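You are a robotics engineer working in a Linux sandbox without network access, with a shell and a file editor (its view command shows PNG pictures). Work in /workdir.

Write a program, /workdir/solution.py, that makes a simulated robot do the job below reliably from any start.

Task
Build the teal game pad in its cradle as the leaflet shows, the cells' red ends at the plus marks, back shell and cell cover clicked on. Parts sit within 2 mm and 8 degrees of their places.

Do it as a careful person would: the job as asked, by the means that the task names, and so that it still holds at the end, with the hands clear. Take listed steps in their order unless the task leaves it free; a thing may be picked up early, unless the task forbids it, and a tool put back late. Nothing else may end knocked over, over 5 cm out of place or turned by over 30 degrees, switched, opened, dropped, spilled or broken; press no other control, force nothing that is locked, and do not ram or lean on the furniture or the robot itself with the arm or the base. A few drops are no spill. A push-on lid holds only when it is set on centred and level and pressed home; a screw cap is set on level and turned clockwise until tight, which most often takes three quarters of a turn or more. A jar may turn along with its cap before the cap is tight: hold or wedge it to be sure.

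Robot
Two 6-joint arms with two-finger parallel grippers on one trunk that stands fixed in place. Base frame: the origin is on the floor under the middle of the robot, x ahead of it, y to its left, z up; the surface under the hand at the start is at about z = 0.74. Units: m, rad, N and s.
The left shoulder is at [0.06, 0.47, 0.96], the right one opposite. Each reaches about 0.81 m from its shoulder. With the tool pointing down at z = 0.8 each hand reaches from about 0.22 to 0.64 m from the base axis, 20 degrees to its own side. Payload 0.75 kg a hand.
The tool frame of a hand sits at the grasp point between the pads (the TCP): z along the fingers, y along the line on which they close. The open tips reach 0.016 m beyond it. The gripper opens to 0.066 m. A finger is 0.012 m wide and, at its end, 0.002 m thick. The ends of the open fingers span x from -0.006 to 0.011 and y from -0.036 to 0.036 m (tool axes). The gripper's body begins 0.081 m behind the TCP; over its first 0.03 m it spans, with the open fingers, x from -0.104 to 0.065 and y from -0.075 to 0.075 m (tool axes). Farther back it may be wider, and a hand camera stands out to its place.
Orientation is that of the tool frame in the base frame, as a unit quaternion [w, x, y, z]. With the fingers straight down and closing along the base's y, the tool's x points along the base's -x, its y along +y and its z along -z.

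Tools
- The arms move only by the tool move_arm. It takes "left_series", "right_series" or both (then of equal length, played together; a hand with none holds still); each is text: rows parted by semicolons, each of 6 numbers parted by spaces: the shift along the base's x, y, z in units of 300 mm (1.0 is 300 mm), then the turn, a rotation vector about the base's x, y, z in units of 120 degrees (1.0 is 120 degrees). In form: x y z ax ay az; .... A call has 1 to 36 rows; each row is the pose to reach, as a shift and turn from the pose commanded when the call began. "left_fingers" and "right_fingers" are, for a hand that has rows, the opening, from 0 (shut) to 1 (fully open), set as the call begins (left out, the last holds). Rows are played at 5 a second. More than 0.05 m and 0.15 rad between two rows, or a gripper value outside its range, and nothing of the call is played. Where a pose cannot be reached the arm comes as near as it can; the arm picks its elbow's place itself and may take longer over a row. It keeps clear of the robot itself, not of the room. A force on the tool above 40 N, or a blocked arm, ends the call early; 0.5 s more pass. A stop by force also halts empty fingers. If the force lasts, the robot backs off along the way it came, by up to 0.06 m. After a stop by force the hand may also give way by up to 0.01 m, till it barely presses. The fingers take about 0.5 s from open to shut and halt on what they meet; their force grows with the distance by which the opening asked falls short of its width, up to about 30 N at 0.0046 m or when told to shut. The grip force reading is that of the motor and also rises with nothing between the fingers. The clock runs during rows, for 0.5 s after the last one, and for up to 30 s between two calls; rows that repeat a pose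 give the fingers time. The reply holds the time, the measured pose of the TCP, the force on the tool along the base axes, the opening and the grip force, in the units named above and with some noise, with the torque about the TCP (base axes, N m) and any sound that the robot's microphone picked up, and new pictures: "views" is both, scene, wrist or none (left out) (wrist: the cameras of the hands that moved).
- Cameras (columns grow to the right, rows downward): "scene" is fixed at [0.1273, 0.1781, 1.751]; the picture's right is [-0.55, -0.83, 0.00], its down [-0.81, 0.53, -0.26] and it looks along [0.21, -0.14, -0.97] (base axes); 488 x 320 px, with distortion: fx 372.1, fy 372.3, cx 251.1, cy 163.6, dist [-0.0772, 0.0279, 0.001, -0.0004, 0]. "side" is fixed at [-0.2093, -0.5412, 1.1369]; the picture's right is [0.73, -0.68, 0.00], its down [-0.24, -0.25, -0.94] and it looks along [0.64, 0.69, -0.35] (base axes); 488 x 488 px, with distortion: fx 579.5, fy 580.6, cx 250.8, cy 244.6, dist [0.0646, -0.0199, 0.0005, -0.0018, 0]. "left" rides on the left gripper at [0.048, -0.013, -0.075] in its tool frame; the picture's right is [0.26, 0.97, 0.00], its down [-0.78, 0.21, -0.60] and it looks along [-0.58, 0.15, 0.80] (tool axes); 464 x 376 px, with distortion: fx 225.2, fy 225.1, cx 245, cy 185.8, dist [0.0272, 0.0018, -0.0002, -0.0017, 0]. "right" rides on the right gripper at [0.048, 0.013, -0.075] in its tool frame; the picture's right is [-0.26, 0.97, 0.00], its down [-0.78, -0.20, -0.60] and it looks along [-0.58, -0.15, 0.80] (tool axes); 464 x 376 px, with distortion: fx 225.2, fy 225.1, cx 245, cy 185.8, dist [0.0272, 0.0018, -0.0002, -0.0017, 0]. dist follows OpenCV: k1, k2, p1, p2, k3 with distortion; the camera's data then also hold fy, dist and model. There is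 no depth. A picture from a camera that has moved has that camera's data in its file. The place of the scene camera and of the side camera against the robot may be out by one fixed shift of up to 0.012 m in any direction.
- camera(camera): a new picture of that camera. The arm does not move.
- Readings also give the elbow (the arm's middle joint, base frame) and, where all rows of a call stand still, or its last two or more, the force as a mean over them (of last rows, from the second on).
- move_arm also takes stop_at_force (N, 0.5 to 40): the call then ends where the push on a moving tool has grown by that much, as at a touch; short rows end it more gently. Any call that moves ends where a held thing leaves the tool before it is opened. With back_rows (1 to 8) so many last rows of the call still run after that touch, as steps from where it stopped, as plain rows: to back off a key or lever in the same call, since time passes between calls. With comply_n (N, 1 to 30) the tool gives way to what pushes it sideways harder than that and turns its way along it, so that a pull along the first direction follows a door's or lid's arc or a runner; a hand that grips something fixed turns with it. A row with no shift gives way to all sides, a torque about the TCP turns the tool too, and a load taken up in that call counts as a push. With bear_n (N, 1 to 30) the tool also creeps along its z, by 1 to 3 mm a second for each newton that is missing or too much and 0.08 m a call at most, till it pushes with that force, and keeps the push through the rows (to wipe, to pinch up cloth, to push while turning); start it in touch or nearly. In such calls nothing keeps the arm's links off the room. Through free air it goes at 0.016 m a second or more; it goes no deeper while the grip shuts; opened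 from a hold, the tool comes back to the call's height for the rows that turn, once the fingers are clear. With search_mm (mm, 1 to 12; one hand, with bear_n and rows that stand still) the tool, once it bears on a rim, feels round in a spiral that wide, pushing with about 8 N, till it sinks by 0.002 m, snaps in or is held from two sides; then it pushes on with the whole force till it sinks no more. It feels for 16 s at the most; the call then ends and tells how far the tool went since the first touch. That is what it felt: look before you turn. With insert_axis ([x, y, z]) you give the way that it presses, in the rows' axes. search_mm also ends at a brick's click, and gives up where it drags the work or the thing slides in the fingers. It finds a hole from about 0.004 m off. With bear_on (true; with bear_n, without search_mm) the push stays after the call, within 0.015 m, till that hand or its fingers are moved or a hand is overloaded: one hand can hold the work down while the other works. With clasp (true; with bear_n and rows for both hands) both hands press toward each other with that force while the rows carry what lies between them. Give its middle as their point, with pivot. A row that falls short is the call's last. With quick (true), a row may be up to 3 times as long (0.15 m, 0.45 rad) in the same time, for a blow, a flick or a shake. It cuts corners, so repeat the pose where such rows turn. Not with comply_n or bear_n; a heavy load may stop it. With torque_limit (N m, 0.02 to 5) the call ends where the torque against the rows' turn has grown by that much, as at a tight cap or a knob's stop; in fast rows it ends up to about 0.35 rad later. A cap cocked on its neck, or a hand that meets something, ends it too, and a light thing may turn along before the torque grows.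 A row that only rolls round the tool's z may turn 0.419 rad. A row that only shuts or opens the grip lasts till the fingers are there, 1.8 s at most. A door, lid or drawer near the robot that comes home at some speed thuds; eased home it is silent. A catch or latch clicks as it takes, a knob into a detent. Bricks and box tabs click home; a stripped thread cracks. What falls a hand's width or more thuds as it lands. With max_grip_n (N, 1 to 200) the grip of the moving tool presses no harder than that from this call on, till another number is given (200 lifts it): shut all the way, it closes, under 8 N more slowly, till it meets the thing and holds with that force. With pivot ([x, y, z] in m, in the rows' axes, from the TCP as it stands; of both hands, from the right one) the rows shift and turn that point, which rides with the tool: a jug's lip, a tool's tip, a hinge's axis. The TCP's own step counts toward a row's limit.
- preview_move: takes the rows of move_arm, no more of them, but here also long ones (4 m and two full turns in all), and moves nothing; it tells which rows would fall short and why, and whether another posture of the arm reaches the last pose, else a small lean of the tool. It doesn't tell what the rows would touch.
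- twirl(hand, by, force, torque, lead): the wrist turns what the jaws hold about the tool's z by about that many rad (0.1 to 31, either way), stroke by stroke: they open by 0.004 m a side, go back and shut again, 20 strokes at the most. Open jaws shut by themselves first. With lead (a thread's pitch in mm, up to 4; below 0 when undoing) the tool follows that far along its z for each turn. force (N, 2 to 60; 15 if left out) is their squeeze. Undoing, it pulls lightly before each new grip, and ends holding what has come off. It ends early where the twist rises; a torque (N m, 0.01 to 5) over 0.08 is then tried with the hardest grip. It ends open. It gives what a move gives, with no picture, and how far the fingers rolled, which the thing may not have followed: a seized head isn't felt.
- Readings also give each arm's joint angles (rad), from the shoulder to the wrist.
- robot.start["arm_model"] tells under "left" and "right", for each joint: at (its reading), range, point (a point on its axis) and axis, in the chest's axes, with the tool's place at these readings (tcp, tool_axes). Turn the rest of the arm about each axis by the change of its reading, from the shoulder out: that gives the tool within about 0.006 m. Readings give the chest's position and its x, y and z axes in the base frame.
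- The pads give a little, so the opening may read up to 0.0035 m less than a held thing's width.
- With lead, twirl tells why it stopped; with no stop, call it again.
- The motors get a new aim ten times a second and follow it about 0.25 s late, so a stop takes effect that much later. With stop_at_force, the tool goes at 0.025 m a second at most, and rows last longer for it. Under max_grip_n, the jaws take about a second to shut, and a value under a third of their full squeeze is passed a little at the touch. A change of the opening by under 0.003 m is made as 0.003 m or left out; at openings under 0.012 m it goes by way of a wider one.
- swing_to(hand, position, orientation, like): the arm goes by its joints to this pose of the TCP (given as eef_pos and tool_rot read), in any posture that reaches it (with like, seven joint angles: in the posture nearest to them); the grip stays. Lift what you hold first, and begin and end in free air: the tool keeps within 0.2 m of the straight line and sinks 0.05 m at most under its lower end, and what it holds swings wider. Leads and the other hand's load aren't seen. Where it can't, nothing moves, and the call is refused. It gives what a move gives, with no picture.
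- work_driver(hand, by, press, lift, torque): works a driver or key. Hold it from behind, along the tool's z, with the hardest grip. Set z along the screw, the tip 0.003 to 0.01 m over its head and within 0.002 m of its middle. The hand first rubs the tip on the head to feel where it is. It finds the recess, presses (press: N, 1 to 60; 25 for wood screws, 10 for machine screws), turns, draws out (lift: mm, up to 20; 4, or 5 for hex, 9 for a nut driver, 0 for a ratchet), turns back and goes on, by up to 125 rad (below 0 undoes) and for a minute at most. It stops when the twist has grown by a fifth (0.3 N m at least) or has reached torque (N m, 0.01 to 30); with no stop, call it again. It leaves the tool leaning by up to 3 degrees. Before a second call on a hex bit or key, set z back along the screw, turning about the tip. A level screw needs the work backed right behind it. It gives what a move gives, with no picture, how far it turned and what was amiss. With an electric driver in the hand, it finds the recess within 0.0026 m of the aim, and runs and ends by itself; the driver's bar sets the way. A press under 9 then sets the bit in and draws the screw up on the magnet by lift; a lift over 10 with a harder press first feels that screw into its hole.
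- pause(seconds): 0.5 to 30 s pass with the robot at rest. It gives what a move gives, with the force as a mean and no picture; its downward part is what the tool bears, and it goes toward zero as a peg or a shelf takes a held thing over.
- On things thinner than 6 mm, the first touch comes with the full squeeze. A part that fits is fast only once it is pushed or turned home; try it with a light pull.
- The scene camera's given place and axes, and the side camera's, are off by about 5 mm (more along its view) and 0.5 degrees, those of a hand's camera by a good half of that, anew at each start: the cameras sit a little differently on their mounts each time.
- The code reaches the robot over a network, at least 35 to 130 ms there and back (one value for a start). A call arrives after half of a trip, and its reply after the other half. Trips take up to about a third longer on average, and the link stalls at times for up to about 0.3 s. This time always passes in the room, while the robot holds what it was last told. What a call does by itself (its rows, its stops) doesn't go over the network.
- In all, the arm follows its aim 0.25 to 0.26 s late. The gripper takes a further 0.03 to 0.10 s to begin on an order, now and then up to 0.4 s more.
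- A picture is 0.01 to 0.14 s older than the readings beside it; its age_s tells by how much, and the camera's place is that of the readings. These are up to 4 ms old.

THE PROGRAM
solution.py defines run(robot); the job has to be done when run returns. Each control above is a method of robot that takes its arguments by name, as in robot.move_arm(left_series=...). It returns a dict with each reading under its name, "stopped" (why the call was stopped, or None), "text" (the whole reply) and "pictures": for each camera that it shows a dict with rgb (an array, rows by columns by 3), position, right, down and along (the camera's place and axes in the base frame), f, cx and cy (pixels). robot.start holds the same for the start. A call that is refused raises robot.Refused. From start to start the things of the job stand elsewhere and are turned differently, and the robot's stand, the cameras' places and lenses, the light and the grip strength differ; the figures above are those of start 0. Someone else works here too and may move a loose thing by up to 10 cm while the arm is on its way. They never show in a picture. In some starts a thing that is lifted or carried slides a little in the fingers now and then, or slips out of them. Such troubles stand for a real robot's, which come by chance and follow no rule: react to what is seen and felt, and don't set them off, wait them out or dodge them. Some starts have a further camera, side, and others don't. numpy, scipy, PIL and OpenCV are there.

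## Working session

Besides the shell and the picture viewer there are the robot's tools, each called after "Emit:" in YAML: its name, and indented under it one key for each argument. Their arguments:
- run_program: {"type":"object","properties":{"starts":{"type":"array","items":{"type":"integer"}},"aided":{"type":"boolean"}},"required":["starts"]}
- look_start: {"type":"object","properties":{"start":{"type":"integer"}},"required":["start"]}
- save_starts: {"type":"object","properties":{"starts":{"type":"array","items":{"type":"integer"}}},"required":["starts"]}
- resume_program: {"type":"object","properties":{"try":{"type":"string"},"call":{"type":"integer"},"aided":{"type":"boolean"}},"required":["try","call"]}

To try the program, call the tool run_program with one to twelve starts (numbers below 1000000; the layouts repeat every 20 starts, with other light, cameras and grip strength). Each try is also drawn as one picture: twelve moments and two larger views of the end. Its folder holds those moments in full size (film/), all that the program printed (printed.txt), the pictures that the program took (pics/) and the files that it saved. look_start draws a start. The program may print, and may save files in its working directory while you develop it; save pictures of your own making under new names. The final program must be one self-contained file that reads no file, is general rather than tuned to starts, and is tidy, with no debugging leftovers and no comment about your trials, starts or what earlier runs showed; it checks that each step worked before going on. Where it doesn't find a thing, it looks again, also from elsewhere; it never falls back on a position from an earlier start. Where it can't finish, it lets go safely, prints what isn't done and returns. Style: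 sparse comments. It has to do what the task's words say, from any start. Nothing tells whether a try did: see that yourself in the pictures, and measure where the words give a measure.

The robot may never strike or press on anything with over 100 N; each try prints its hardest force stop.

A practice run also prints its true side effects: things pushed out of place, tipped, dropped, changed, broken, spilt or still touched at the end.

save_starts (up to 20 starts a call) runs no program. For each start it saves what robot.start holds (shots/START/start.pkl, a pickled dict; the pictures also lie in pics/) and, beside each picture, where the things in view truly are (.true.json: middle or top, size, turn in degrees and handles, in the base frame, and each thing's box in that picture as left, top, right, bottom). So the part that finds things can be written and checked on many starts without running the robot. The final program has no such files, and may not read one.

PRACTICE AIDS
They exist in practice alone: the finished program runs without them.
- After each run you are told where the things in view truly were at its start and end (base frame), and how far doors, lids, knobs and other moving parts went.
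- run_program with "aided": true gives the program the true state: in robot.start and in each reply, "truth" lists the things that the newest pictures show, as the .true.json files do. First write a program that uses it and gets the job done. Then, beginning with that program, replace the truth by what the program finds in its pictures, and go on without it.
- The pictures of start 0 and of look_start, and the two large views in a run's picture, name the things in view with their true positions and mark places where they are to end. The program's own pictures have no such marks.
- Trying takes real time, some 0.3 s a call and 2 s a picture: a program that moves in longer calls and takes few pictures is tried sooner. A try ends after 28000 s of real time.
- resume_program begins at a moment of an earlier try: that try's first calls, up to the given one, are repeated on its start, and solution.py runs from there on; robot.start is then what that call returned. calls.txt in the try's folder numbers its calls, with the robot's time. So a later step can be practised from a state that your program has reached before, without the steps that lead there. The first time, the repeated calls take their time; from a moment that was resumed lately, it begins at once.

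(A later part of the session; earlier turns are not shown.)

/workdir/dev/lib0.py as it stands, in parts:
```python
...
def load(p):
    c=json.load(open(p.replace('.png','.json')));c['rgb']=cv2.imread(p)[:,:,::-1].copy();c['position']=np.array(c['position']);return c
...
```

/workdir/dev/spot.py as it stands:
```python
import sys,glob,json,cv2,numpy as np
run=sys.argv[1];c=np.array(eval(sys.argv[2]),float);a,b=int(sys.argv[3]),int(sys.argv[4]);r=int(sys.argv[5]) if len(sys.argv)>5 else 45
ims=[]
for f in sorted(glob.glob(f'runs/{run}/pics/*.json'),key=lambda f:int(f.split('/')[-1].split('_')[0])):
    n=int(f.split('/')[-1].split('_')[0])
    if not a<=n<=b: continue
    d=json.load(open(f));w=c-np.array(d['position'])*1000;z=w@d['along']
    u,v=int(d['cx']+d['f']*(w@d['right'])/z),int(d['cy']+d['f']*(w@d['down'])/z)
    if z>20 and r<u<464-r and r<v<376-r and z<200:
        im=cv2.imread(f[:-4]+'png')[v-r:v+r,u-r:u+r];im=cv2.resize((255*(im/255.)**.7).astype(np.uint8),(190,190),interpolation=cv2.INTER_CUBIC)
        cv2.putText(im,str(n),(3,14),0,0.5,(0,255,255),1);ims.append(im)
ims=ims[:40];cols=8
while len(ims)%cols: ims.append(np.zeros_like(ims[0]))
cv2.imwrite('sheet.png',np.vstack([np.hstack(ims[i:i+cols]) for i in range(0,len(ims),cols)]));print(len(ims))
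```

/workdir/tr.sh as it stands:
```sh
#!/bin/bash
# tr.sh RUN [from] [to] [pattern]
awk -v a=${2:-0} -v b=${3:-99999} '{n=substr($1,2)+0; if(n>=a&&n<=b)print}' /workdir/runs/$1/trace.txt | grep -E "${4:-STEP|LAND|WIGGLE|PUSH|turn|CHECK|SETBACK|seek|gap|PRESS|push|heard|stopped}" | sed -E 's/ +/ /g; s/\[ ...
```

```bash
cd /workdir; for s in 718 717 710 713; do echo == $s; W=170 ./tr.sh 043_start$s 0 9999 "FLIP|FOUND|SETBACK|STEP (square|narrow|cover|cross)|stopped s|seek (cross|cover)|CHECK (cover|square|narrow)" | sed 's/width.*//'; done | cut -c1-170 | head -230
```

```text
== 718
[231] STEP cross key right 1.36 seat lean 6.0 5.92 [372.65 -104.04 748.65] 
[382] FLIP
[382] STEP square pad left 10.29 relay lean 41.82 72.0 [499.36 194.61 754.97] 
[392] SETBACK the left arm stopped: out of reach
[401] STEP square pad left 8.8 seat lean 5.67 6.08 [500.25 260.87 755.53] 
[419] CHECK square pad 0.83 [0.42 0.46 3.06 0.55 1.49 -0.94] [0.9, 0.88, 0.83]
[421] CHECK square pad 0.85 [0.25 0.44 2.53 0.49 1.52 -0.82] [0.9, 0.88, 0.83, 0.83, 0.9]
[431] CHECK square pad 0.8 [0.48 0.11 3.11 4.06 0.03 -0.19] [0.83, 0.87, 0.84]
[433] CHECK square pad 0.82 [0.35 -0.14 1.94 4.19 -0.16 -0.25] [0.82, 0.87, 0.84, 0.82, 0.88]
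[433] STEP square pad right 13.97 seat lean 6.0 6.08 [327.32 75.11 741.95] 
[435] SETBACK the square pad is not where it was
[448] FOUND square pad [388.73 7.47 741.76] tumble 0.15 truth [([476, 38, 768], 4, -1.0), ([386, 4, 742], 0, -131.0)]
[448] STEP square pad right 14.62 seat lean 6.04 6.0 [388.73 7.47 741.76] 
[498] SETBACK the square pad does not go in
[505] STEP square pad right 12.54 seat lean 6.0 6.0 [350.42 -151.08 741.95] 
[546] CHECK square pad 0.32 [-0.58 -1.26 5.78 15.46 -1.57 -0.2] [0.53, 0.62, 0.84]
[549] CHECK square pad 0.47 [-0.32 0.8 5.44 18.47 -0.71 0.04] [0.53, 0.62, 0.84, 0.83, 0.85]
[549] SETBACK the square pad does not sit right
[549] STEP square pad right 15.07 seat lean 19.27 6.0 [479.64 -42.37 771.33] 
[572] CHECK square pad 0.87 [-0.35 -0.68 1.03 2.12 0.72 2.38] [0.89, 0.88, 0.88]
[572] FLIP
[572] STEP narrow pad left 13.01 relay lean 41.89 66.0 [497.83 142.87 755.7] 
[592] FOUND narrow pad [318.53 161.57 741.04] tumble 165.57 truth [([319, 159, 742], 180, -32.0)]
[592] STEP narrow pad left inf relay lean 165.57 60.0 [318.53 161.57 741.04] 
[592] SETBACK the narrow pad cannot be reached
[595] FOUND narrow pad [318.55 161.43 740.16] tumble 177.75 truth [([319, 159, 742], 180, -32.0)]
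[595] STEP narrow pad left 32.14 relay lean 31.53 72.0 [318.55 161.43 740.16] 
[625] FOUND narrow pad [308.77 153.88 739.4] tumble 3.68 truth [([309, 151, 742], 0, -124.0)]
[625] STEP narrow pad left 34.9 relay lean 2.6 6.0 [308.77 153.88 739.4] 
[637] STEP narrow pad left 6.92 seat lean 18.0 18.0 [316.07 150.38 741.95] 
[681] CHECK narrow pad 0.75 [1.05 3.36 1.88 -4.1 -0.07 0.89] [0.95, 0.89, 0.76]
[685] CHECK narrow pad 0.82 [0.78 2.83 1.86 -2.75 0.29 0.09] [0.95, 0.89, 0.75, 0.87, 0.86]
[685] SETBACK the narrow pad does not sit right
[685] STEP narrow pad left 5.07 seat lean 23.86 24.0 [471.04 -0.59 767.75] 
[702] CHECK narrow pad 0.7 [-0.16 0.19 2.03 -4.4 0.5 -0.09] [0.96, 0.88, 0.75]
[706] CHECK narrow pad 0.81 [-0. 0.53 2.12 -3.12 -0.78 0.13] [0.96, 0.88, 0.75, 0.88, 0.88]
[717] CHECK narrow pad 0.78 [-0.94 -0.68 1.64 -3.62 -0.23 -2.32] [0.94, 0.85, 0.86]
[720] CHECK narrow pad 0.84 [-1.2 -0.24 1.44 -2.85 -0.32 -2.19] [0.94, 0.85, 0.86, 0.87, 0.91]
[732] CHECK square pad 0.85 [-0.46 -0.36 0.36 2.08 -0.52 0.33] [0.88, 0.86, 0.87, 0.88, 0.89]
[735] CHECK square pad 0.85 [0.28 -0.17 1.69 1.82 -0.9 6.76] [0.87, 0.88, 0.88, 0.81, 0.88]
[735] CHECK narrow pad 0.86 [-0.5 0.07 0.32 1.06 -0.32 -1.79] [0.73, 0.89, 0.92, 0.89, 0.85]
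[856] FLIP
[856] STEP cover left 11.34 relay lean 36.44 72.0 [323.94 237.06 744.61] 
[872] seek cover 60 0.78@[354.3 130.7 742.5] up1.00
[875] seek cover 60 0.72@[354.1 130.6 742.1] up1.00
[875] FOUND cover [354.07 130.59 742.14] tumble 0.31 truth []
[875] STEP cover left 3.75 seat lean 18.31 18.0 [354.07 130.59 742.14] 
[891] CHECK cover 0.77 [1.27 -0.1 1.55 3.69 0.17 0.22] [0.9, 0.86, 0.77]
[895] CHECK cover 0.78 [1.12 0.07 0.86 2.19 0.11 0.18] [0.9, 0.86, 0.78, 0.89, 0.91]
[911] CHECK cover 0.76 [2.33 1.24 0.98 -0.74 -0.57 0.03] [0.87, 0.88, 0.88]
[915] CHECK cover 0.83 [2.3 1.23 0.58 -0.31 -0.29 0.07] [0.87, 0.88, 0.88, 0.9, 0.91]
[915] SETBACK the cover does not sit right
[915] STEP cover left 3.54 seat lean 24.39 24.09 [479.82 -1.5 792.94] 
[935] CHECK cover 0.76 [-1.3 0.3 1.45 3.7 -0.06 0.39] [0.9, 0.88, 0.78]
[939] CHECK cover 0.76 [-1.35 0.49 0.83 2.19 0.02 0.36] [0.9, 0.87, 0.78, 0.89, 0.9]
[955] CHECK cover 0.76 [-1.09 0.96 1.02 -0.73 -0.42 0.38] [0.88, 0.87, 0.88]
[971] CHECK cover 0.76 [-1.08 1.19 1.25 -0.66 -0.53 0.41] [0.86, 0.87, 0.87]
[987] CHECK cover 0.78 [-0.96 1.08 0.81 -0.66 -0.3 0.38] [0.81, 0.87, 0.88]
== 717
[83] SETBACK the orange key is not where it was
[95] FOUND orange key [514.16 -242.25 745.28] tumble 1.19 truth [([510, -232, 747], 0, -40.0)]
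[274] FLIP
[274] STEP cross key right 11.78 relay lean 41.77 66.0 [436.87 -73.61 747.32] 
[290] seek cross key 60 0.47@[439.4 -188.7 747.4] up-0.95
[290] FOUND cross key [439.37 -188.68 747.44] tumble 162.18 truth [([435, -179, 749], 161, -54.0)]
[290] STEP cross key right 15.8 relay lean 40.29 66.0 [439.37 -188.68 747.44] 
[306] SETBACK the grip on the cross key failed
[309] seek cross key 60 0.41@[438.8 -191.5 747.8] up-1.00
[315] seek cross key 170 0.41@[439.4 -191.3 747.4] up-1.00
[333] seek cross key 999 0.40@[438.9 -191.1 747.4] up-1.00
[333] FOUND cross key [438.92 -191.14 747.44] tumble 179.56 truth [([433, -182, 749], 180, -54.0)]
[333] STEP cross key right 13.5 relay lean 35.56 66.0 [438.92 -191.14 747.44] 
[336] seek cross key 60 0.34@[437.8 -190.9 746.4] up-1.00
[342] seek cross key 170 0.34@[437.6 -190.8 746.5] up-1.00
[360] seek cross key 999 0.30@[437.7 -190.6 749.7] up1.00
[360] FOUND cross key [437.7 -190.63 749.71] tumble 0.47 truth [([433, -182, 749], 180, -54.0)]
[360] STEP cross key right 3.06 seat lean 17.56 18.0 [437.7 -190.63 749.71] 
[363] seek cross key 60 0.26@[438.1 -191.5 748.2] up-1.00
[369] seek cross key 170 0.26@[438.3 -191.4 748.1] up-1.00
[387] seek cross key 999 0.27@[437.9 -191.2 748.3] up-1.00
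[401] SETBACK no cross key is to be seen
[418] seek cross key 999 0.52@[438. -191.2 748.1] up-1.00
[421] seek cross key 60 0.47@[437.9 -191.4 748.3] up-1.00
[421] FOUND cross key [437.94 -191.36 748.31] tumble 179.63 truth [([433, -182, 749], 180, -54.0)]
[421] STEP cross key right 14.58 relay lean 36.36 66.0 [437.94 -191.36 748.31] 
[436] seek cross key 60 0.54@[375.2 -187.3 745.] up1.00
[439] seek cross key 60 0.52@[374.9 -187.1 747.4] up1.00
[439] FOUND cross key [374.88 -187.08 747.36] tumble 0.15 truth [([369, -178, 749], 0, -165.0)]
[442] STEP cross key right 3.05 seat lean 18.0 18.0 [374.68 -188.06 748.65] 
[600] STEP square pad left 7.05 seat lean 1.16 0.19 [445.39 283.37 756.79] 
[617] CHECK square pad 0.82 [0.38 -0.05 0.78 0.27 -0.09 0.06] [0.86, 0.86, 0.82]
[617] FLIP
[617] STEP square pad left 11.11 relay lean 41.89 72.0 [438.8 349.29 756.52] 
[636] FOUND square pad [369.67 295.28 742.88] tumble 179.67 truth [([357, 303, 742], 180, -30.0), ([426, 138, 766], 0, 90.0)]
[636] STEP square pad left 12.14 relay lean 35.83 72.0 [369.67 295.28 742.88] 
[654] FOUND square pad [369.07 298.19 742.47] tumble 0.25 truth [([356, 305, 742], 0, 150.0), ([426, 138, 766], 0, 90.0)]
[654] STEP square pad left 8.11 seat lean 0.25 0.0 [369.07 298.19 742.47] 
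[670] CHECK square pad 0.81 [-0.54 -0.37 0.76 0.45 -0.35 0.04] [0.83, 0.84, 0.84]
[670] FLIP
[670] STEP narrow pad left 12.84 relay lean 41.68 66.0 [449.76 231.64 756.48] 
[686] FOUND narrow pad [378.05 259.75 742.69] tumble 165.15 truth []
[686] STEP narrow pad left 21.21 relay lean 21.22 66.0 [378.05 259.75 742.69] 
[705] FOUND narrow pad [375.98 259.81 741.86] tumble 0.48 truth [([363, 266, 742], 0, 154.0)]
[705] STEP narrow pad left 2.58 seat lean 0.48 0.0 [375.98 259.81 741.86] 
[722] CHECK narrow pad 0.82 [-0.25 -0.43 0.88 1.49 0.31 0.25] [0.9, 0.75, 0.86]
[730] CHECK square pad 0.81 [0.41 -0.05 0.68 0.39 0.03 0.06] [0.82, 0.85, 0.77, 0.78, 0.85]
[730] CHECK square pad 0.83 [-0.81 -0.39 0.76 0.22 -0.33 0.01] [0.88, 0.82, 0.86, 0.81, 0.85]
[730] CHECK narrow pad 0.87 [-0.11 -0.35 0.62 -0.74 -0.02 0.1] [0.89, 0.92, 0.86, 0.79, 0.89]
[791] SETBACK the cell does not sit right
[884] STEP cover left 4.77 seat lean 23.99 24.0 [544.21 43.95 744.74] 
[887] seek cover 60
[895] seek cover 170 0.09@[410. 86.1 787.7] up-0.96
[912] seek cover 999 0.44@[298.4 239.2 743.1] up-1.00
[916] seek cover 60 0.56@[299.1 237.4 743.] up1.00
[916] FOUND cover [299.08 237.36 743.04] tumble 0.73 truth []
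[916] FLIP
[916] STEP cover left 11.8 relay lean 36.56 72.0 [299.08 237.36 743.04] 
[931] seek cover 60 0.72@[344.7 303.6 743.6] up1.00
[934] seek cover 60 0.65@[344.6 303.8 743.4] up1.00
[934] FOUND cover [344.65 303.83 743.38] tumble 0.54 truth []
[934] STEP cover left 0.22 seat lean 5.73 6.0 [344.65 303.83 743.38] 
[950] CHECK cover 0.79 [0.45 1.08 1.32 3.25 0.21 0.21] [0.85, 0.9, 0.74]
[966] CHECK cover 0.72 [-0.31 1.02 0.87 3.26 0.67 0.15] [0.86, 0.91, 0.75]
[982] CHECK cover 0.62 [-0.94 0.95 -0.8 -0.62 0.95 0.45] [0.81, 0.84, 0.85]
[994] stopped stopped in row 3 (left hand): the force on the tool passed its limit at 44 N (the readings are from after the stop); the commanded pose is now the measured 
[999] CHECK cover 0.75 [-0.17 2.07 1.27 -1.88 0. 0.33] [0.82, 0.65, 0.85]
[1001] CHECK cover 0.78 [-0.39 1.86 0.7 -1.09 0.03 0.34] [0.82, 0.65, 0.85, 0.84, 0.76]
[1001] SETBACK the cover does not sit right
[1001] STEP cover left 0.37 seat lean 6.16 6.11 [437.49 85.7 793.22] 
[1017] CHECK cover 0.79 [-0.9 -0.63 1.3 3.08 0.05 0.17] [0.85, 0.9, 0.75]
[1033] CHECK cover 0.6 [-3.43 -0.14 -2.98 -0.22 0.21 0.09] [0.9, 0.79, 0.7]
[1035] CHECK cover 0.66 [-2.48 -0.19 -1.63 -0.06 0.15 0.12] [0.9, 0.79, 0.7, 0.84, 0.87]
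[1035] SETBACK the cover does not sit right
[1035] STEP cover left 1.06 seat lean 0.03 0.13 [435.61 88.03 790.58] 
[1055] CHECK cover 0.75 [1.71 1.11 0.95 0.73 -0.14 -0.28] [0.86, 0.9, 0.86]
[1057] CHECK cover 0.77 [1.69 1.07 0.59 0.49 -0.04 -0.32] [0.85, 0.9, 0.86, 0.84, 0.88]
[1073] CHECK cover 0.69 [0.98 0.47 -1.16 -1. 0.94 -0.26] [0.85, 0.79, 0.85]
[1089] CHECK cover 0.72 [2.23 1.26 0.98 3.17 0.48 -0.49] [0.89, 0.91, 0.71]
[1091] CHECK cover 0.76 [2.25 1.35 0.6 1.95 0.28 -0.39] [0.89, 0.91, 0.71, 0.83, 0.86]
[1091] SETBACK the cover does not sit right
[1091] STEP cover left 0.34 seat lean 2.02 0.17 [437.01 83.31 793.15] 
[1107] CHECK cover 0.75 [-1.33 0.14 1.1 0.88 0.59 0.49] [0.79, 0.91, 0.84]
[1109] CHECK cover 0.77 [-1.57 0.08 0.65 0.57 0.39 0.45] [0.78, 0.91, 0.84, 0.85, 0.87]
[1125] CHECK cover 0.66 [-2.53 0.27 -1.25 -0.81 0.58 0.68] [0.88, 0.84, 0.85]
[1127] CHECK cover 0.77 [-2.11 0.45 -0.73 -0.42 0.38 0.58] [0.88, 0.84, 0.85, 0.85, 0.88]
[1143] CHECK cover 0.72 [-0.7 1.31 0.11 -0.72 -0.98 0.39] [0.83, 0.72, 0.9]
[1145] CHECK cover 0.79 [-1.04 1.18 0.09 -0.42 -0.49 0.46] [0.83, 0.72, 0.9, 0.84, 0.87]
[1161] CHECK cover 0.78 [-1.35 2.17 0.97 -0.98 -0.51 0.45] [0.82, 0.71, 0.89]
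[1163] CHECK cover 0.8 [-1.33 2.11 0.56 -0.53 -0.23 0.57] [0.82, 0.71, 0.89, 0.83, 0.85]
[1163] SETBACK the cover does not sit right
[1163] STEP cover left 0.32 seat lean 6.42 6.17 [438.06 86.83 793.05] 
[1183] CHECK cover 0.74 [-0.42 0.42 1.14 0.89 0.51 -0.37] [0.85, 0.9, 0.85]
[1199] CHECK cover 0.7 [-1.47 -0.29 -0.76 -0.77 0.79 -0.28] [0.85, 0.83, 0.86]
[1201] CHECK cover 0.8 [-1.37 -0.11 -0.41 -0.36 0.45 -0.39] [0.85, 0.83, 0.86, 0.86, 0.87]
[1217] CHECK cover 0.76 [0.23 0.62 1.23 2.81 -0.08 -0.54] [0.86, 0.9, 0.73]
[1233] CHECK cover 0.77 [-0.27 1.3 1.03 -0.89 -1.15 -0.7] [0.85, 0.72, 0.9]
[1235] CHECK cover 0.79 [-0.19 1.26 0.64 -0.47 -0.56 -0.63] [0.85, 0.72, 0.9, 0.85, 0.82]
== 710
[111] SETBACK the orange key slid in the fingers
[287] STEP cross key right 5.79 seat lean 30.0 30.16 [486.47 -217.18 748.65] 
[447] FLIP
[447] STEP square pad left 12.92 relay lean 41.49 72.0 [579.67 317.16 756.2] 
[465] FOUND square pad [496.2 279.29 741.94] tumble 179.49 truth []
[465] STEP square pad left 9.11 seat lean 6.27 6.0 [582.79 250.92 755.22] 
[482] CHECK square pad 0.87 [-0.05 -0.58 0.61 0.02 0.15 -0.55] [0.94, 0.9, 0.86]
[482] STEP square pad left 13.21 relay lean 41.5 72.0 [496.2 279.29 741.94] 
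[500] FOUND square pad [494.25 281.52 742.43] tumble 0.08 truth [([499, 278, 742], 0, -91.0), ([525, 88, 766], 0, -91.0)]
[500] STEP square pad left 29.19 seat lean 30.07 30.0 [494.25 281.52 742.43] 
[520] CHECK square pad 0.86 [0.22 0.14 0.44 -0.17 0. 0.18] [0.97, 0.93, 0.79]
[520] FLIP
[520] STEP narrow pad left 12.74 relay lean 42.11 66.0 [584.67 199.39 756.14] 
[540] FOUND narrow pad [485.55 265.44 741.45] tumble 164.87 truth []
[540] STEP narrow pad left 32.47 relay lean 20.88 66.0 [485.55 265.44 741.45] 
[563] FOUND narrow pad [485.47 264.72 741.66] tumble 0.18 truth [([490, 261, 742], 0, 179.0)]
[563] STEP narrow pad left 8.16 seat lean 12.18 12.0 [485.47 264.72 741.66] 
[584] CHECK narrow pad 0.85 [-0.03 0.05 0.47 -0.91 0.31 -0.1] [0.97, 0.83, 0.86]
[594] CHECK square pad 0.83 [0.12 -0.64 0.68 0.21 -0.03 -0.58] [0.88, 0.82, 0.86, 0.87, 0.8]
[594] CHECK square pad 0.81 [0.13 -0.01 0.53 0.04 -0.39 0.14] [0.9, 0.85, 0.78, 0.79, 0.88]
[594] CHECK narrow pad 0.85 [-0.12 0.11 0.17 0.3 0.17 -0.04] [0.95, 0.83, 0.73, 0.92, 0.79]
[716] FLIP
[716] STEP cover left 11.11 relay lean 41.37 72.0 [420.64 262.28 744.59] 
[732] seek cover 60 0.79@[434.8 196.8 742.3] up1.00
[735] seek cover 60 0.75@[435.2 197. 743.6] up1.00
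[735] FOUND cover [435.16 197.02 743.57] tumble 0.71 truth []
[735] STEP cover left 3.43 seat lean 24.7 24.0 [435.16 197.02 743.57] 
[756] CHECK cover 0.75 [0.45 -0.97 1.28 3.33 -0.02 0.35] [0.86, 0.85, 0.82]
[772] CHECK cover 0.76 [1.39 0.91 0.98 -0.87 -0.28 0.17] [0.84, 0.85, 0.9]
[775] CHECK cover 0.79 [2.1 0.95 1.08 -0.83 0.11 0.21] [0.84, 0.85, 0.9, 0.83, 0.86]
[791] CHECK cover 0.77 [2.78 1.89 1.06 -0.89 -0.31 0.11] [0.86, 0.87, 0.91]
[794] CHECK cover 0.82 [2.8 1.96 0.69 -0.76 -0.16 0.1] [0.87, 0.86, 0.91, 0.87, 0.76]
[794] SETBACK the cover does not sit right
[794] STEP cover left 3.92 seat lean 24.35 24.18 [525.64 45.51 793.29] 
[805] SETBACK the cover slid in the fingers
[812] STEP cover left 3.41 seat lean 24.0 24.18 [383.81 148.75 744.65] 
[829] CHECK cover 0.75 [0.06 -0.22 1.4 3.64 -0.05 0.24] [0.88, 0.86, 0.82]
[845] CHECK cover 0.78 [1. 1.34 0.99 -0.78 -0.18 0.03] [0.85, 0.86, 0.91]
[848] CHECK cover 0.82 [1.34 1.35 0.84 -0.84 -0.06 0.03] [0.85, 0.86, 0.91, 0.79, 0.86]
[864] CHECK cover 0.78 [-1.01 0.45 0.98 -1.03 -0.11 0.16] [0.87, 0.86, 0.91]
[880] CHECK cover 0.77 [-0.85 1.17 1.02 -0.66 -0.19 0.15] [0.84, 0.87, 0.9]
== 713
[269] FLIP
[269] STEP cross key right 11.67 relay lean 41.71 66.0 [615.88 -287.29 747.48] 
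[286] seek cross key 60 0.31@[450.3 -213.8 746.8] up-0.94
[292] seek cross key 170 0.36@[450.4 -214.1 747.4] up-0.94
[311] seek cross key 999 0.36@[450.4 -214.1 747.4] up-0.94
[314] seek cross key 60 0.39@[450.7 -214.4 747.3] up-0.95
[320] seek cross key 170 0.39@[450.8 -214.3 747.4] up-0.95
[338] seek cross key 999 0.39@[450.8 -214.3 747.4] up-0.95
[338] FOUND cross key [450.82 -214.28 747.4] tumble 161.64 truth [([452, -213, 749], 161, -118.0)]
[338] STEP cross key right 8.22 relay lean 29.66 66.0 [450.82 -214.28 747.4] 
[341] seek cross key 60 0.29@[450.8 -214.2 746.8] up-0.95
[347] seek cross key 170 0.24@[450.8 -214.5 747.1] up-0.95
[366] seek cross key 999 0.30@[450.8 -214.2 746.9] up-0.95
[378] SETBACK no cross key is to be seen
[396] seek cross key 999 0.32@[444.5 -233. 750.6] up1.00
[399] seek cross key 60 0.36@[444.7 -233.9 747.] up-0.96
[405] seek cross key 170 0.35@[444.8 -233.4 745.6] up-0.96
[423] seek cross key 999 0.35@[444.8 -233.4 745.6] up-0.96
[423] FOUND cross key [444.77 -233.43 745.55] tumble 164.3 truth [([445, -233, 749], 161, -110.0)]
[423] STEP cross key right 13.23 relay lean 20.32 66.0 [444.77 -233.43 745.55] 
[426] seek cross key 60 0.30@[444.4 -234. 746.7] up-0.95
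[432] seek cross key 170 0.30@[444.3 -234.2 746.4] up-0.95
[450] seek cross key 999 0.30@[444.3 -234.2 746.4] up-0.95
[450] FOUND cross key [444.32 -234.22 746.35] tumble 162.63 truth [([445, -233, 749], 161, -110.0)]
[450] STEP cross key right 12.88 relay lean 18.63 66.0 [444.32 -234.22 746.35] 
[453] seek cross key 60 0.24@[444.6 -233.9 746.8] up-0.96
[459] seek cross key 170 0.26@[444.7 -233.8 747.] up-0.96
[477] seek cross key 999 0.26@[444.7 -233.8 747.] up-0.96
[477] SETBACK no cross key is to be seen
```

```bash
cd /workdir; W=170 ./tr.sh 043_start718 382 572 "STEP|stopped|LOWER|WIGGLE|RUN|gap|CHECK|SETBACK|PRESS|blocked|held" | cut -c1-150 | head -150
```

```text
[382] CHECK cross key 0.68 [0.47 -0.06 -0.74 0.44 -0.5 -0.] [0.72, 0.7, 0.74, 0.69, 0.72]
[382] CHECK pink key 0.8 [0.09 -0.33 0.42 1.58 1.27 -0.01] [0.77, 0.82, 0.82, 0.83, 0.86]
[382] CHECK orange key 0.8 [0.34 -0.38 0.35 0.76 0.29 0.] [0.76, 0.79, 0.86, 0.8, 0.79]
[382] CHECK white key 0.85 [0.4 -0.29 0.18 0.81 0.16 0.] [0.8, 0.89, 0.9, 0.87, 0.85]
[382] CHECK menu key 0.7 [-0.1 0.33 0.14 1. 1.39 1.21] [0.83, 0.88, 0.72, 0.85, 0.86]
[382] CHECK shoulder key 0.74 [-0.21 0.25 -0.15 -2.64 0.1 0.09] [0.73, 0.82, 0.82, 0.84, 0.85]
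[382] CHECK motor 0.67 [0.08 -0.73 -0.15 0.44 -1.66 0.03] [0.64, 0.72, 0.66, 0.65, 0.76]
[382] CHECK purple key 0.72 [0.3 0.07 0.14 0.51 1.19 -0.] [0.62, 0.7, 0.78, 0.76, 0.79]
[382] CHECK motor 0.69 [-0.12 -0.51 -0.11 0.11 0.02 -0.01] [0.63, 0.65, 0.73, 0.68, 0.69]
[382] CHECK shoulder key 0.69 [0.24 0.18 0.34 -2.67 -0.37 -0.3] [0.75, 0.76, 0.8, 0.76, 0.81]
[382] CHECK menu key 0.68 [0.5 -0.28 0.06 -1. -1.68 -0.71] [0.79, 0.88, 0.89, 0.78, 0.8]
[382] STEP square pad left 10.29 relay lean 41.82 72.0 [499.36 194.61 754.97] width 42 True at [-0.07 0. 2.53]
[388] gap 41.7 42 8.8 miss [1.01 0.21 -0.42 -0.12 0.13 -0.01]
[389] held 0.87 310 [-0.5 0.15 -0.47 -0.16 0.47 -0.19]
[390] held 0.76 292 [-0.06 -0.03 0. 0.05 -0.86 -0.11]
[392] stopped None ["row 4 (row 4: the arm would meet the robot's body; short by 0.003 m and 0.0 rad)"]
[392] SETBACK the left arm stopped: out of reach
[396] held 0.89 301 [0.09 -0.01 -0.11 -0.23 0.67 0.05]
[401] STEP square pad left 8.8 seat lean 5.67 6.08 [500.25 260.87 755.53] width 42 True at [0.08 0. 0.3]
[406] gap 41.4 42 9.0 miss [0.16 0.21 -0.29 -0.1 0.28 0.16]
[407] held 0.78 295 [-1.31 0.17 -0.82 -0.33 -0.57 -0.]
[408] held 0.8 294 [-0.01 -0.03 -0.08 0.01 -0.38 0.06]
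[408] RUN square pad [-2.19 0.38 23.71 0.12 -0.05 -0.4] [-8.21 0.35 0.8]
[409] held 0.8 293 [0.03 0. -0.06 -0.05 -0.13 0.02]
[409] RUN square pad [0.7 -0.65 13.77 0.3 0.09 0.22] [-9.77 0.9 0.6]
[410] held 0.79 294 [0.04 0.02 -0.06 -0.11 -0.01 -0.07]
[410] RUN square pad [1.81 0.65 13.06 -0.14 0.15 0.36] [4.03 -0.32 -1.7]
[411] held 0.8 293 [0.05 -0.02 -0.05 -0.05 0.23 -0.06]
[411] RUN square pad [0.54 0.48 8.8 -0.41 -0.08 0.13] [10.69 -0.96 -1.3]
[412] held 0.79 292 [0.04 -0.02 -0.06 0.05 0.06 0.03]
[412] LOWER square pad [1.13 -0.11 3.27 -0.22 -0.39 -0.08] [-3.19 0.32 2.5]
[413] held 0.82 292 [0.04 0. -0.06 0.06 0.04 0.03]
[413] LOWER square pad [0.73 0.07 2.82 -0.19 -0.36 -0.02] [-9.12 -0.02 4.4]
[414] held 0.83 291 [-0.04 -0.02 -0.11 0.14 -0.27 -0.1]
[414] WIGGLE square pad [0.1 0.07 0.05 0.12 -0.21 -0.11] [-6.57 -0.27 -0.4]
[419] CHECK square pad 0.83 [0.42 0.46 3.06 0.55 1.49 -0.94] [0.9, 0.88, 0.83]
[421] CHECK square pad 0.85 [0.25 0.44 2.53 0.49 1.52 -0.82] [0.9, 0.88, 0.83, 0.83, 0.9]
[425] PRESS square pad left 12.0 1.02
[431] CHECK square pad 0.8 [0.48 0.11 3.11 4.06 0.03 -0.19] [0.83, 0.87, 0.84]
[433] CHECK square pad 0.82 [0.35 -0.14 1.94 4.19 -0.16 -0.25] [0.82, 0.87, 0.84, 0.82, 0.88]
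[433] STEP square pad right 13.97 seat lean 6.0 6.08 [327.32 75.11 741.95] width 42 True at [-0.03 0. 0.78]
[435] SETBACK the square pad is not where it was
[448] STEP square pad right 14.62 seat lean 6.04 6.0 [388.73 7.47 741.76] width 42 True at [-0.01 0. 1.02]
[454] gap 41.4 42 9.5 miss [0.5 1.44 -0.25 -0.08 0.14 -0.04]
[455] held 0.81 298 [0.09 -0.01 0.03 -0.03 -0.25 0.14]
[456] held 0.84 298 [0. 0.01 -0.01 -0.02 -0.32 0.01]
[456] RUN square pad [0.96 -0.27 26.18 -0.06 -0.24 0.43] [1.84 0.26 1.7]
[457] held 0.85 298 [-0. -0.05 -0.03 0.18 -0.05 -0.06]
[457] RUN square pad [-0.2 -0.66 11.82 -0.13 0.49 -0.05] [-1.2 -0.2 1.2]
[458] held 0.84 295 [-0.01 -0.02 0.01 0.07 0.12 0.06]
[458] RUN square pad [-1.9 -0.3 6.65 -0.09 0.13 -0.14] [8.55 -0.86 -2.8]
[459] held 0.85 295 [-0.02 -0.01 0.02 0.05 0.02 0.04]
[459] RUN square pad [0.61 1.27 5.71 0.2 -0.22 0.03] [-10.87 1.81 1.7]
[460] held 0.84 295 [-0.01 0.02 0.02 -0.05 -0.02 0.02]
[460] LOWER square pad [2.02 -0.29 3.61 0.34 -0.62 -0.43] [-3.04 0.1 7.7]
[461] held 0.83 294 [-0.02 -0.03 -0. 0.09 -0.05 -0.01]
[461] WIGGLE square pad [0.31 1.01 2.8 0.48 -0.2 -0.21] [2.82 -0.45 0.8]
[462] held 0.83 294 [-0.04 -0.04 -0.03 -0.07 -0.03 0.06]
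[462] WIGGLE square pad [0.76 0.66 2.59 0.47 -0.55 0.65] [1.95 -2.57 9.5]
[465] held 0.85 298 [-0.02 0.08 -0.02 -0.12 -0.07 0.02]
[465] RUN square pad [-0.54 -0.87 18.41 0.01 -0.05 -0.22] [-1.27 -0.13 -3.1]
[466] held 0.86 297 [0.01 -0.03 -0.04 0.01 0.06 0.07]
[466] RUN square pad [0.56 -0.2 11.38 0.13 -0.03 -0.03] [-10.61 -0.04 1.3]
[467] held 0.85 297 [-0. -0.01 -0.01 0. 0.04 0.01]
[467] RUN square pad [-0.14 -0.17 7.2 0.11 -0.02 0.29] [2.62 0.04 2.]
[468] held 0.85 297 [-0. 0.01 -0. -0.03 -0.06 0.01]
[468] RUN square pad [-0.53 0.29 4.12 -0.18 -0.15 -0.03] [0.7 -0.43 2.]
[469] held 0.84 298 [-0. -0.02 -0. -0.01 0.06 0.03]
[469] LOWER square pad [1.28 -0.57 2.78 0.24 -0.46 -0.15] [-1.57 -1.12 6.7]
[470] held 0.83 298 [0. 0.02 0. 0.02 0.03 -0.]
[470] WIGGLE square pad [1.26 -0.86 2.73 0.32 -0.58 -0.08] [10.04 -0.38 4.1]
[471] held 0.85 298 [-0.03 -0.02 -0.03 -0.12 -0.07 0.03]
[471] WIGGLE square pad [0.23 0.44 2.65 0.18 -0.48 -0.48] [-5.94 -0.22 5.8]
[474] held 0.86 298 [-0. 0.06 -0.01 -0.11 -0.13 -0.1]
[474] RUN square pad [-1.58 0.86 14.39 -0.4 -0.13 -0.31] [0.51 1.2 -3.7]
[475] held 0.84 297 [0.02 -0.01 -0.02 -0.05 -0.08 -0.05]
[475] RUN square pad [0.09 0.57 15.43 0.3 0.09 0.25] [-8.48 0.65 0.4]
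[476] held 0.85 296 [0.02 -0.02 -0.03 -0. 0.17 0.01]
[476] RUN square pad [-0.1 -0.17 8.37 0.19 -0.06 0.16] [1.34 -0.37 1.3]
[477] held 0.84 296 [-0.01 0. -0.02 -0.02 0.06 0.01]
[477] RUN square pad [-0.83 -0.2 5.16 -0.12 0.01 0.25] [-9.4 0.16 1.]
[478] held 0.83 297 [0. -0.01 -0. -0.01 0.05 0.04]
[478] LOWER square pad [0.57 0.5 2.75 0.37 -0.34 -0.24] [-4.6 -0.17 7.8]
[479] held 0.83 297 [-0.01 -0. -0.01 0. 0.07 -0.]
[479] WIGGLE square pad [2.34 -1.63 2.75 0.52 -0.29 0.03] [4.73 -0.97 2.1]
[480] held 0.83 296 [-0.09 -0.06 -0.09 -0.2 -0.13 0.18]
[480] WIGGLE square pad [1.95 -0.73 2.34 0.3 -0.62 -0.17] [-11.74 0.26 8.2]
[483] held 0.83 296 [0.02 0.11 -0.02 -0.25 -0.18 -0.13]
[483] RUN square pad [6.95 -1.59 18.36 0.62 -0.59 0.31] [8.98 0.41 -2.3]
[484] held 0.85 296 [0.03 0. -0.03 -0.08 0.06 -0.02]
[484] RUN square pad [-1.74 -1.93 10. -0.36 0.06 -0.2] [8.83 -0.44 -2.3]
[485] held 0.83 296 [-0.01 0.01 -0.01 -0.14 0.06 -0.]
[485] RUN square pad [0.77 0.29 7.91 0.08 -0.17 0.11] [-9.33 0.38 0.3]
[486] held 0.84 296 [0. -0.01 -0.02 -0.09 -0.01 -0.01]
[486] RUN square pad [-0.26 0.4 6.18 0.02 -0.1 0.04] [3.61 0.32 6.9]
[487] held 0.82 297 [-0.03 -0.03 -0.03 -0.13 -0. 0.05]
[487] LOWER square pad [-0. 0.28 6.14 0.17 -0.21 -0.01] [-10.96 0.04 9.5]
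[488] held 0.82 297 [-0. 0.01 -0.01 -0.07 0. -0.05]
[488] WIGGLE square pad [0.93 -1.01 6.27 0.07 -0.44 -0.1] [0.71 0.28 -0.3]
[489] held 0.84 297 [0. 0.02 -0.01 -0.05 0.02 0.]
[489] WIGGLE square pad [0.62 0.25 6.51 -0.03 -0.22 0.15] [-5.72 0.55 6.]
[492] held 0.84 297 [0.02 0.05 -0.03 -0.01 0.01 -0.05]
[492] RUN square pad [-2.05 -0.91 15.94 -0.15 0.34 -0.07] [12.23 -0.33 -2.2]
[493] held 0.85 298 [-0.01 -0.01 -0.02 -0.05 -0.02 -0.02]
[493] RUN square pad [0.42 0.21 14.44 0.25 -0.2 -0.05] [-5.1 -0.37 2.]
[494] held 0.85 297 [0.01 -0.02 0. 0.05 0.11 0.04]
[494] RUN square pad [1.81 0.05 11.51 0.47 -0.49 -0.11] [-1.42 -0.41 2.1]
[495] held 0.84 297 [0. -0.01 -0.01 -0.06 -0.01 0.03]
[495] RUN square pad [0.16 0.14 6.29 0.07 -0.16 -0.12] [-12.23 0.33 2.9]
[496] held 0.82 297 [-0.04 -0.03 -0.05 -0.13 -0.08 0.07]
[496] LOWER square pad [1.5 -0.21 6.37 0.22 -0.54 -0.25] [-4.45 0.4 10.1]
[497] held 0.83 297 [-0.03 0.07 -0.06 -0.13 -0.11 0.04]
[497] WIGGLE square pad [1.29 -0.33 6.22 0.21 -0.47 -0.] [2.9 -0.1 0.5]
[498] held 0.81 301 [-0.22 -0.07 -0.21 -0.55 -0.54 0.13]
[498] WIGGLE square pad [0.3 1.16 5.3 -0.55 -0.68 0.14] [-9.41 -0.12 5.5]
[498] SETBACK the square pad does not go in
[500] held 0.82 297 [-0.07 0.01 -0.05 -0.45 0. -0.06]
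[505] STEP square pad right 12.54 seat lean 6.0 6.0 [350.42 -151.08 741.95] width 42 True at [0.03 0. 0.78]
[510] gap 41.7 42 8.8 miss [-0.55 -0.3 0.05 0.19 -0.15 0.01]
[511] held 0.83 292 [-0.02 -0.08 -0.07 0.01 0.09 0.1]
[512] held 0.83 293 [-0.04 0.06 -0.01 -0.08 0.08 0.02]
[512] RUN square pad [1.99 -1.14 26.4 0.28 -0.21 0.26] [1.85 0.97 1.4]
[513] held 0.86 292 [-0.01 -0.03 -0.01 0.03 0.11 0.04]
[513] RUN square pad [-0.88 0.67 9.16 -0.23 0.09 0.12] [-5.01 1.11 0.6]
[514] held 0.85 292 [0. -0.01 -0.01 0.05 -0.05 0.06]
[514] RUN square pad [-0.13 0.74 8.36 -0.12 0.06 -0.06] [1.85 0.69 1.5]
[515] held 0.84 292 [0. 0.01 -0.01 0.02 0.03 0.01]
[515] RUN square pad [0.4 -0.1 6.45 0.07 -0.06 -0.24] [-0.98 0.72 6.]
[516] held 0.83 295 [-0.14 -0.04 -0.12 -0.34 -0.33 0.16]
[516] LOWER square pad [1.1 0.02 6.19 0.02 -0.53 -0.5] [-3.32 0.39 8.3]
[517] held 0.68 296 [-0.46 -0.13 -0.3 -0.66 -0.72 0.41]
[517] WIGGLE square pad [0.05 -1.22 4.04 -0.61 -0.97 -0.61] [8.62 -0.79 -0.6]
[518] held 0.69 298 [0.01 0.02 -0.05 -0.5 -0.2 0.02]
[518] LOWER square pad [0.7 -1.01 4.39 0.12 -0.79 -0.32] [-11.52 0.61 5.6]
[519] held 0.59 303 [-0.16 -0.07 -0.18 -0.45 -0.44 0.36]
[519] WIGGLE square pad [1.32 -1.04 3.36 -0.17 -0.88 -0.48] [4.88 -0.4 -1.7]
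[520] held 0.59 303 [-0.08 -0.04 -0.12 -0.45 -0.09 0.21]
[520] WIGGLE square pad [0.26 -0.18 3.08 0.05 -0.64 -0.01] [-13.92 0.63 5.5]
[523] held 0.57 302 [-0. 0.12 -0.12 -0.17 -0.66 0.09]
[523] RUN square pad [-0.67 -0.89 16.31 -0.67 -0.16 -0.26] [-3.82 0.32 -2.]
[524] held 0.59 302 [0.05 0.04 -0.09 -0.17 -0.08 0.]
[524] RUN square pad [0.24 -0.24 12.96 0.05 -0.54 0.13] [6. -0.7 0.6]
[525] held 0.61 299 [0.03 0.01 -0.08 -0.28 0.07 -0.11]
[525] RUN square pad [-0.24 -0.32 7.97 -0.07 0.03 0.25] [-10.67 0.32 0.7]
[526] held 0.63 300 [0.02 -0. -0.06 -0.25 0.05 -0.22]
[526] RUN square pad [-1.12 -0.17 3.79 0.06 -0.24 0.08] [-2.62 -0.19 4.6]
[527] held 0.63 300 [0.02 0.01 -0.06 -0.29 0.15 -0.05]
[527] LOWER square pad [0.37 -0.77 3.85 0.25 -0.53 -0.26] [-9.05 -0.05 5.5]
[528] held 0.64 299 [-0. -0.02 -0.04 -0.43 0.14 -0.18]
[528] WIGGLE square pad [1.18 0.35 3.64 0.45 -0.77 0.27] [13.01 -0.27 1.6]
```

```bash
cd /workdir; for r in runs/0{27,28,29,30}_start*; do echo "${r##*/}: $(grep -a -E "STEP (cell|back|cover)|snap|CHECK cover" $r/trace.txt | sed -E "s/.*STEP (cell|back|cover).*(seat|relay).*/\1/; s/.*snap.*/*/; s/.*CHECK cover [0-9.]+ \[ *[-0-9.]+ +[-0-9.]+ +([-0-9.]+).*/z\1/" | tr '\n' ' ')"; done
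```

```text
027_start61: 
027_start62: cell * cell * back back * cover z1.89 * 
027_start63: cell * cell * back back * cover z2.67 * 
027_start64: cell * cell * back back * cover z2.58 * 
027_start65: 
027_start70: cell * cell * back back * cover z2.37 * 
028_start66: cell cell * cell cell cell * back back back * cover z2.74 * 
028_start67: cell * cell * back back back * cover z1.78 * 
028_start74: 
028_start81: back cell * cell * back back * cover z2.37 * 
028_start85: cell * cell * back back * cover cover z2.74 * 
028_start93: cell * cell * back back * cover z2.5 * 
029_start68: cell * cell * back * cover z2.47 * 
029_start69: cell * cell * back * cover z2.55 * 
029_start71: cell * cell * back * cover cover z2.5 * 
029_start72: cell * cell * back back back * cover z2.07 * 
029_start75: cell * cell * back back * cover z2.17 * 
029_start94: cell * cell * back back back back back back 
030_start614: 
030_start76: cell * cell * back * cover z2.26 * 
030_start77: cell * cell * back * cover cover z2.43 * 
030_start78: cell * cell * back * cover z2.62 * 
030_start79: cell * cell * back * cover cover z2.32 * 
030_start80: cell * cell * back * cover z2.61 * 
```

```bash
cd /workdir; grep -n "number\|call" dev/spot.py | head; python - <<'E'
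import pickle,glob,os
# map calls to picture numbers
fs=sorted([int(os.path.basename(f).split('_')[0]) for f in glob.glob('/workdir/runs/043_start718/pics/*.png') if f.endswith(('left.png','right.png'))])
L=[]
with open('/workdir/runs/043_start718/log.pkl','rb') as f:
    while True:
        try: L.append(pickle.load(f))
        except EOFError: break
calls=[l['call'] for l in L if l['what']=='call' and l['reply'].get('pictures')]
fs=[n for n in fs if n>0];print(len(calls),len(fs));m=dict(zip(calls,fs))
print({c:m[c] for c in m if 410<=c<=434 or 459<=c<=500 or 514<=c<=572})
E
```

```text
677 677
{410: 463, 411: 464, 412: 465, 413: 466, 414: 467, 417: 470, 418: 471, 419: 472, 420: 473, 421: 474, 422: 475, 429: 483, 430: 484, 431: 485, 432: 486, 433: 487, 459: 514, 460: 515, 461: 516, 462: 517, 465: 521, 466: 522, 467: 523, 468: 524, 469: 525, 470: 526, 471: 527, 474: 530, 475: 531, 476: 532, 477: 533, 478: 534, 479: 535, 480: 536, 483: 539, 484: 540, 485: 541, 486: 542, 487: 543, 488: 544, 489: 546, 492: 549, 493: 550, 494: 551, 495: 552, 496: 553, 497: 554, 498: 555, 500: 557, 514: 572, 515: 573, 516: 574, 517: 575, 518: 576, 519: 577, 520: 578, 523: 581, 524: 582, 525: 583, 526: 584, 527: 585, 528: 586, 529: 587, 532: 590, 533: 591, 534: 592, 535: 593, 536: 594, 537: 595, 538: 597, 539: 598, 540: 599, 541: 600, 544: 603, 545: 604, 546: 605, 547: 606, 549: 608, 551: 610, 552: 611, 553: 612, 554: 613, 555: 614, 556: 615, 557: 616, 558: 617, 560: 619, 561: 620, 562: 621, 563: 623, 564: 624, 565: 625, 566: 626, 567: 627, 570: 630, 571: 631, 572: 632}
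```

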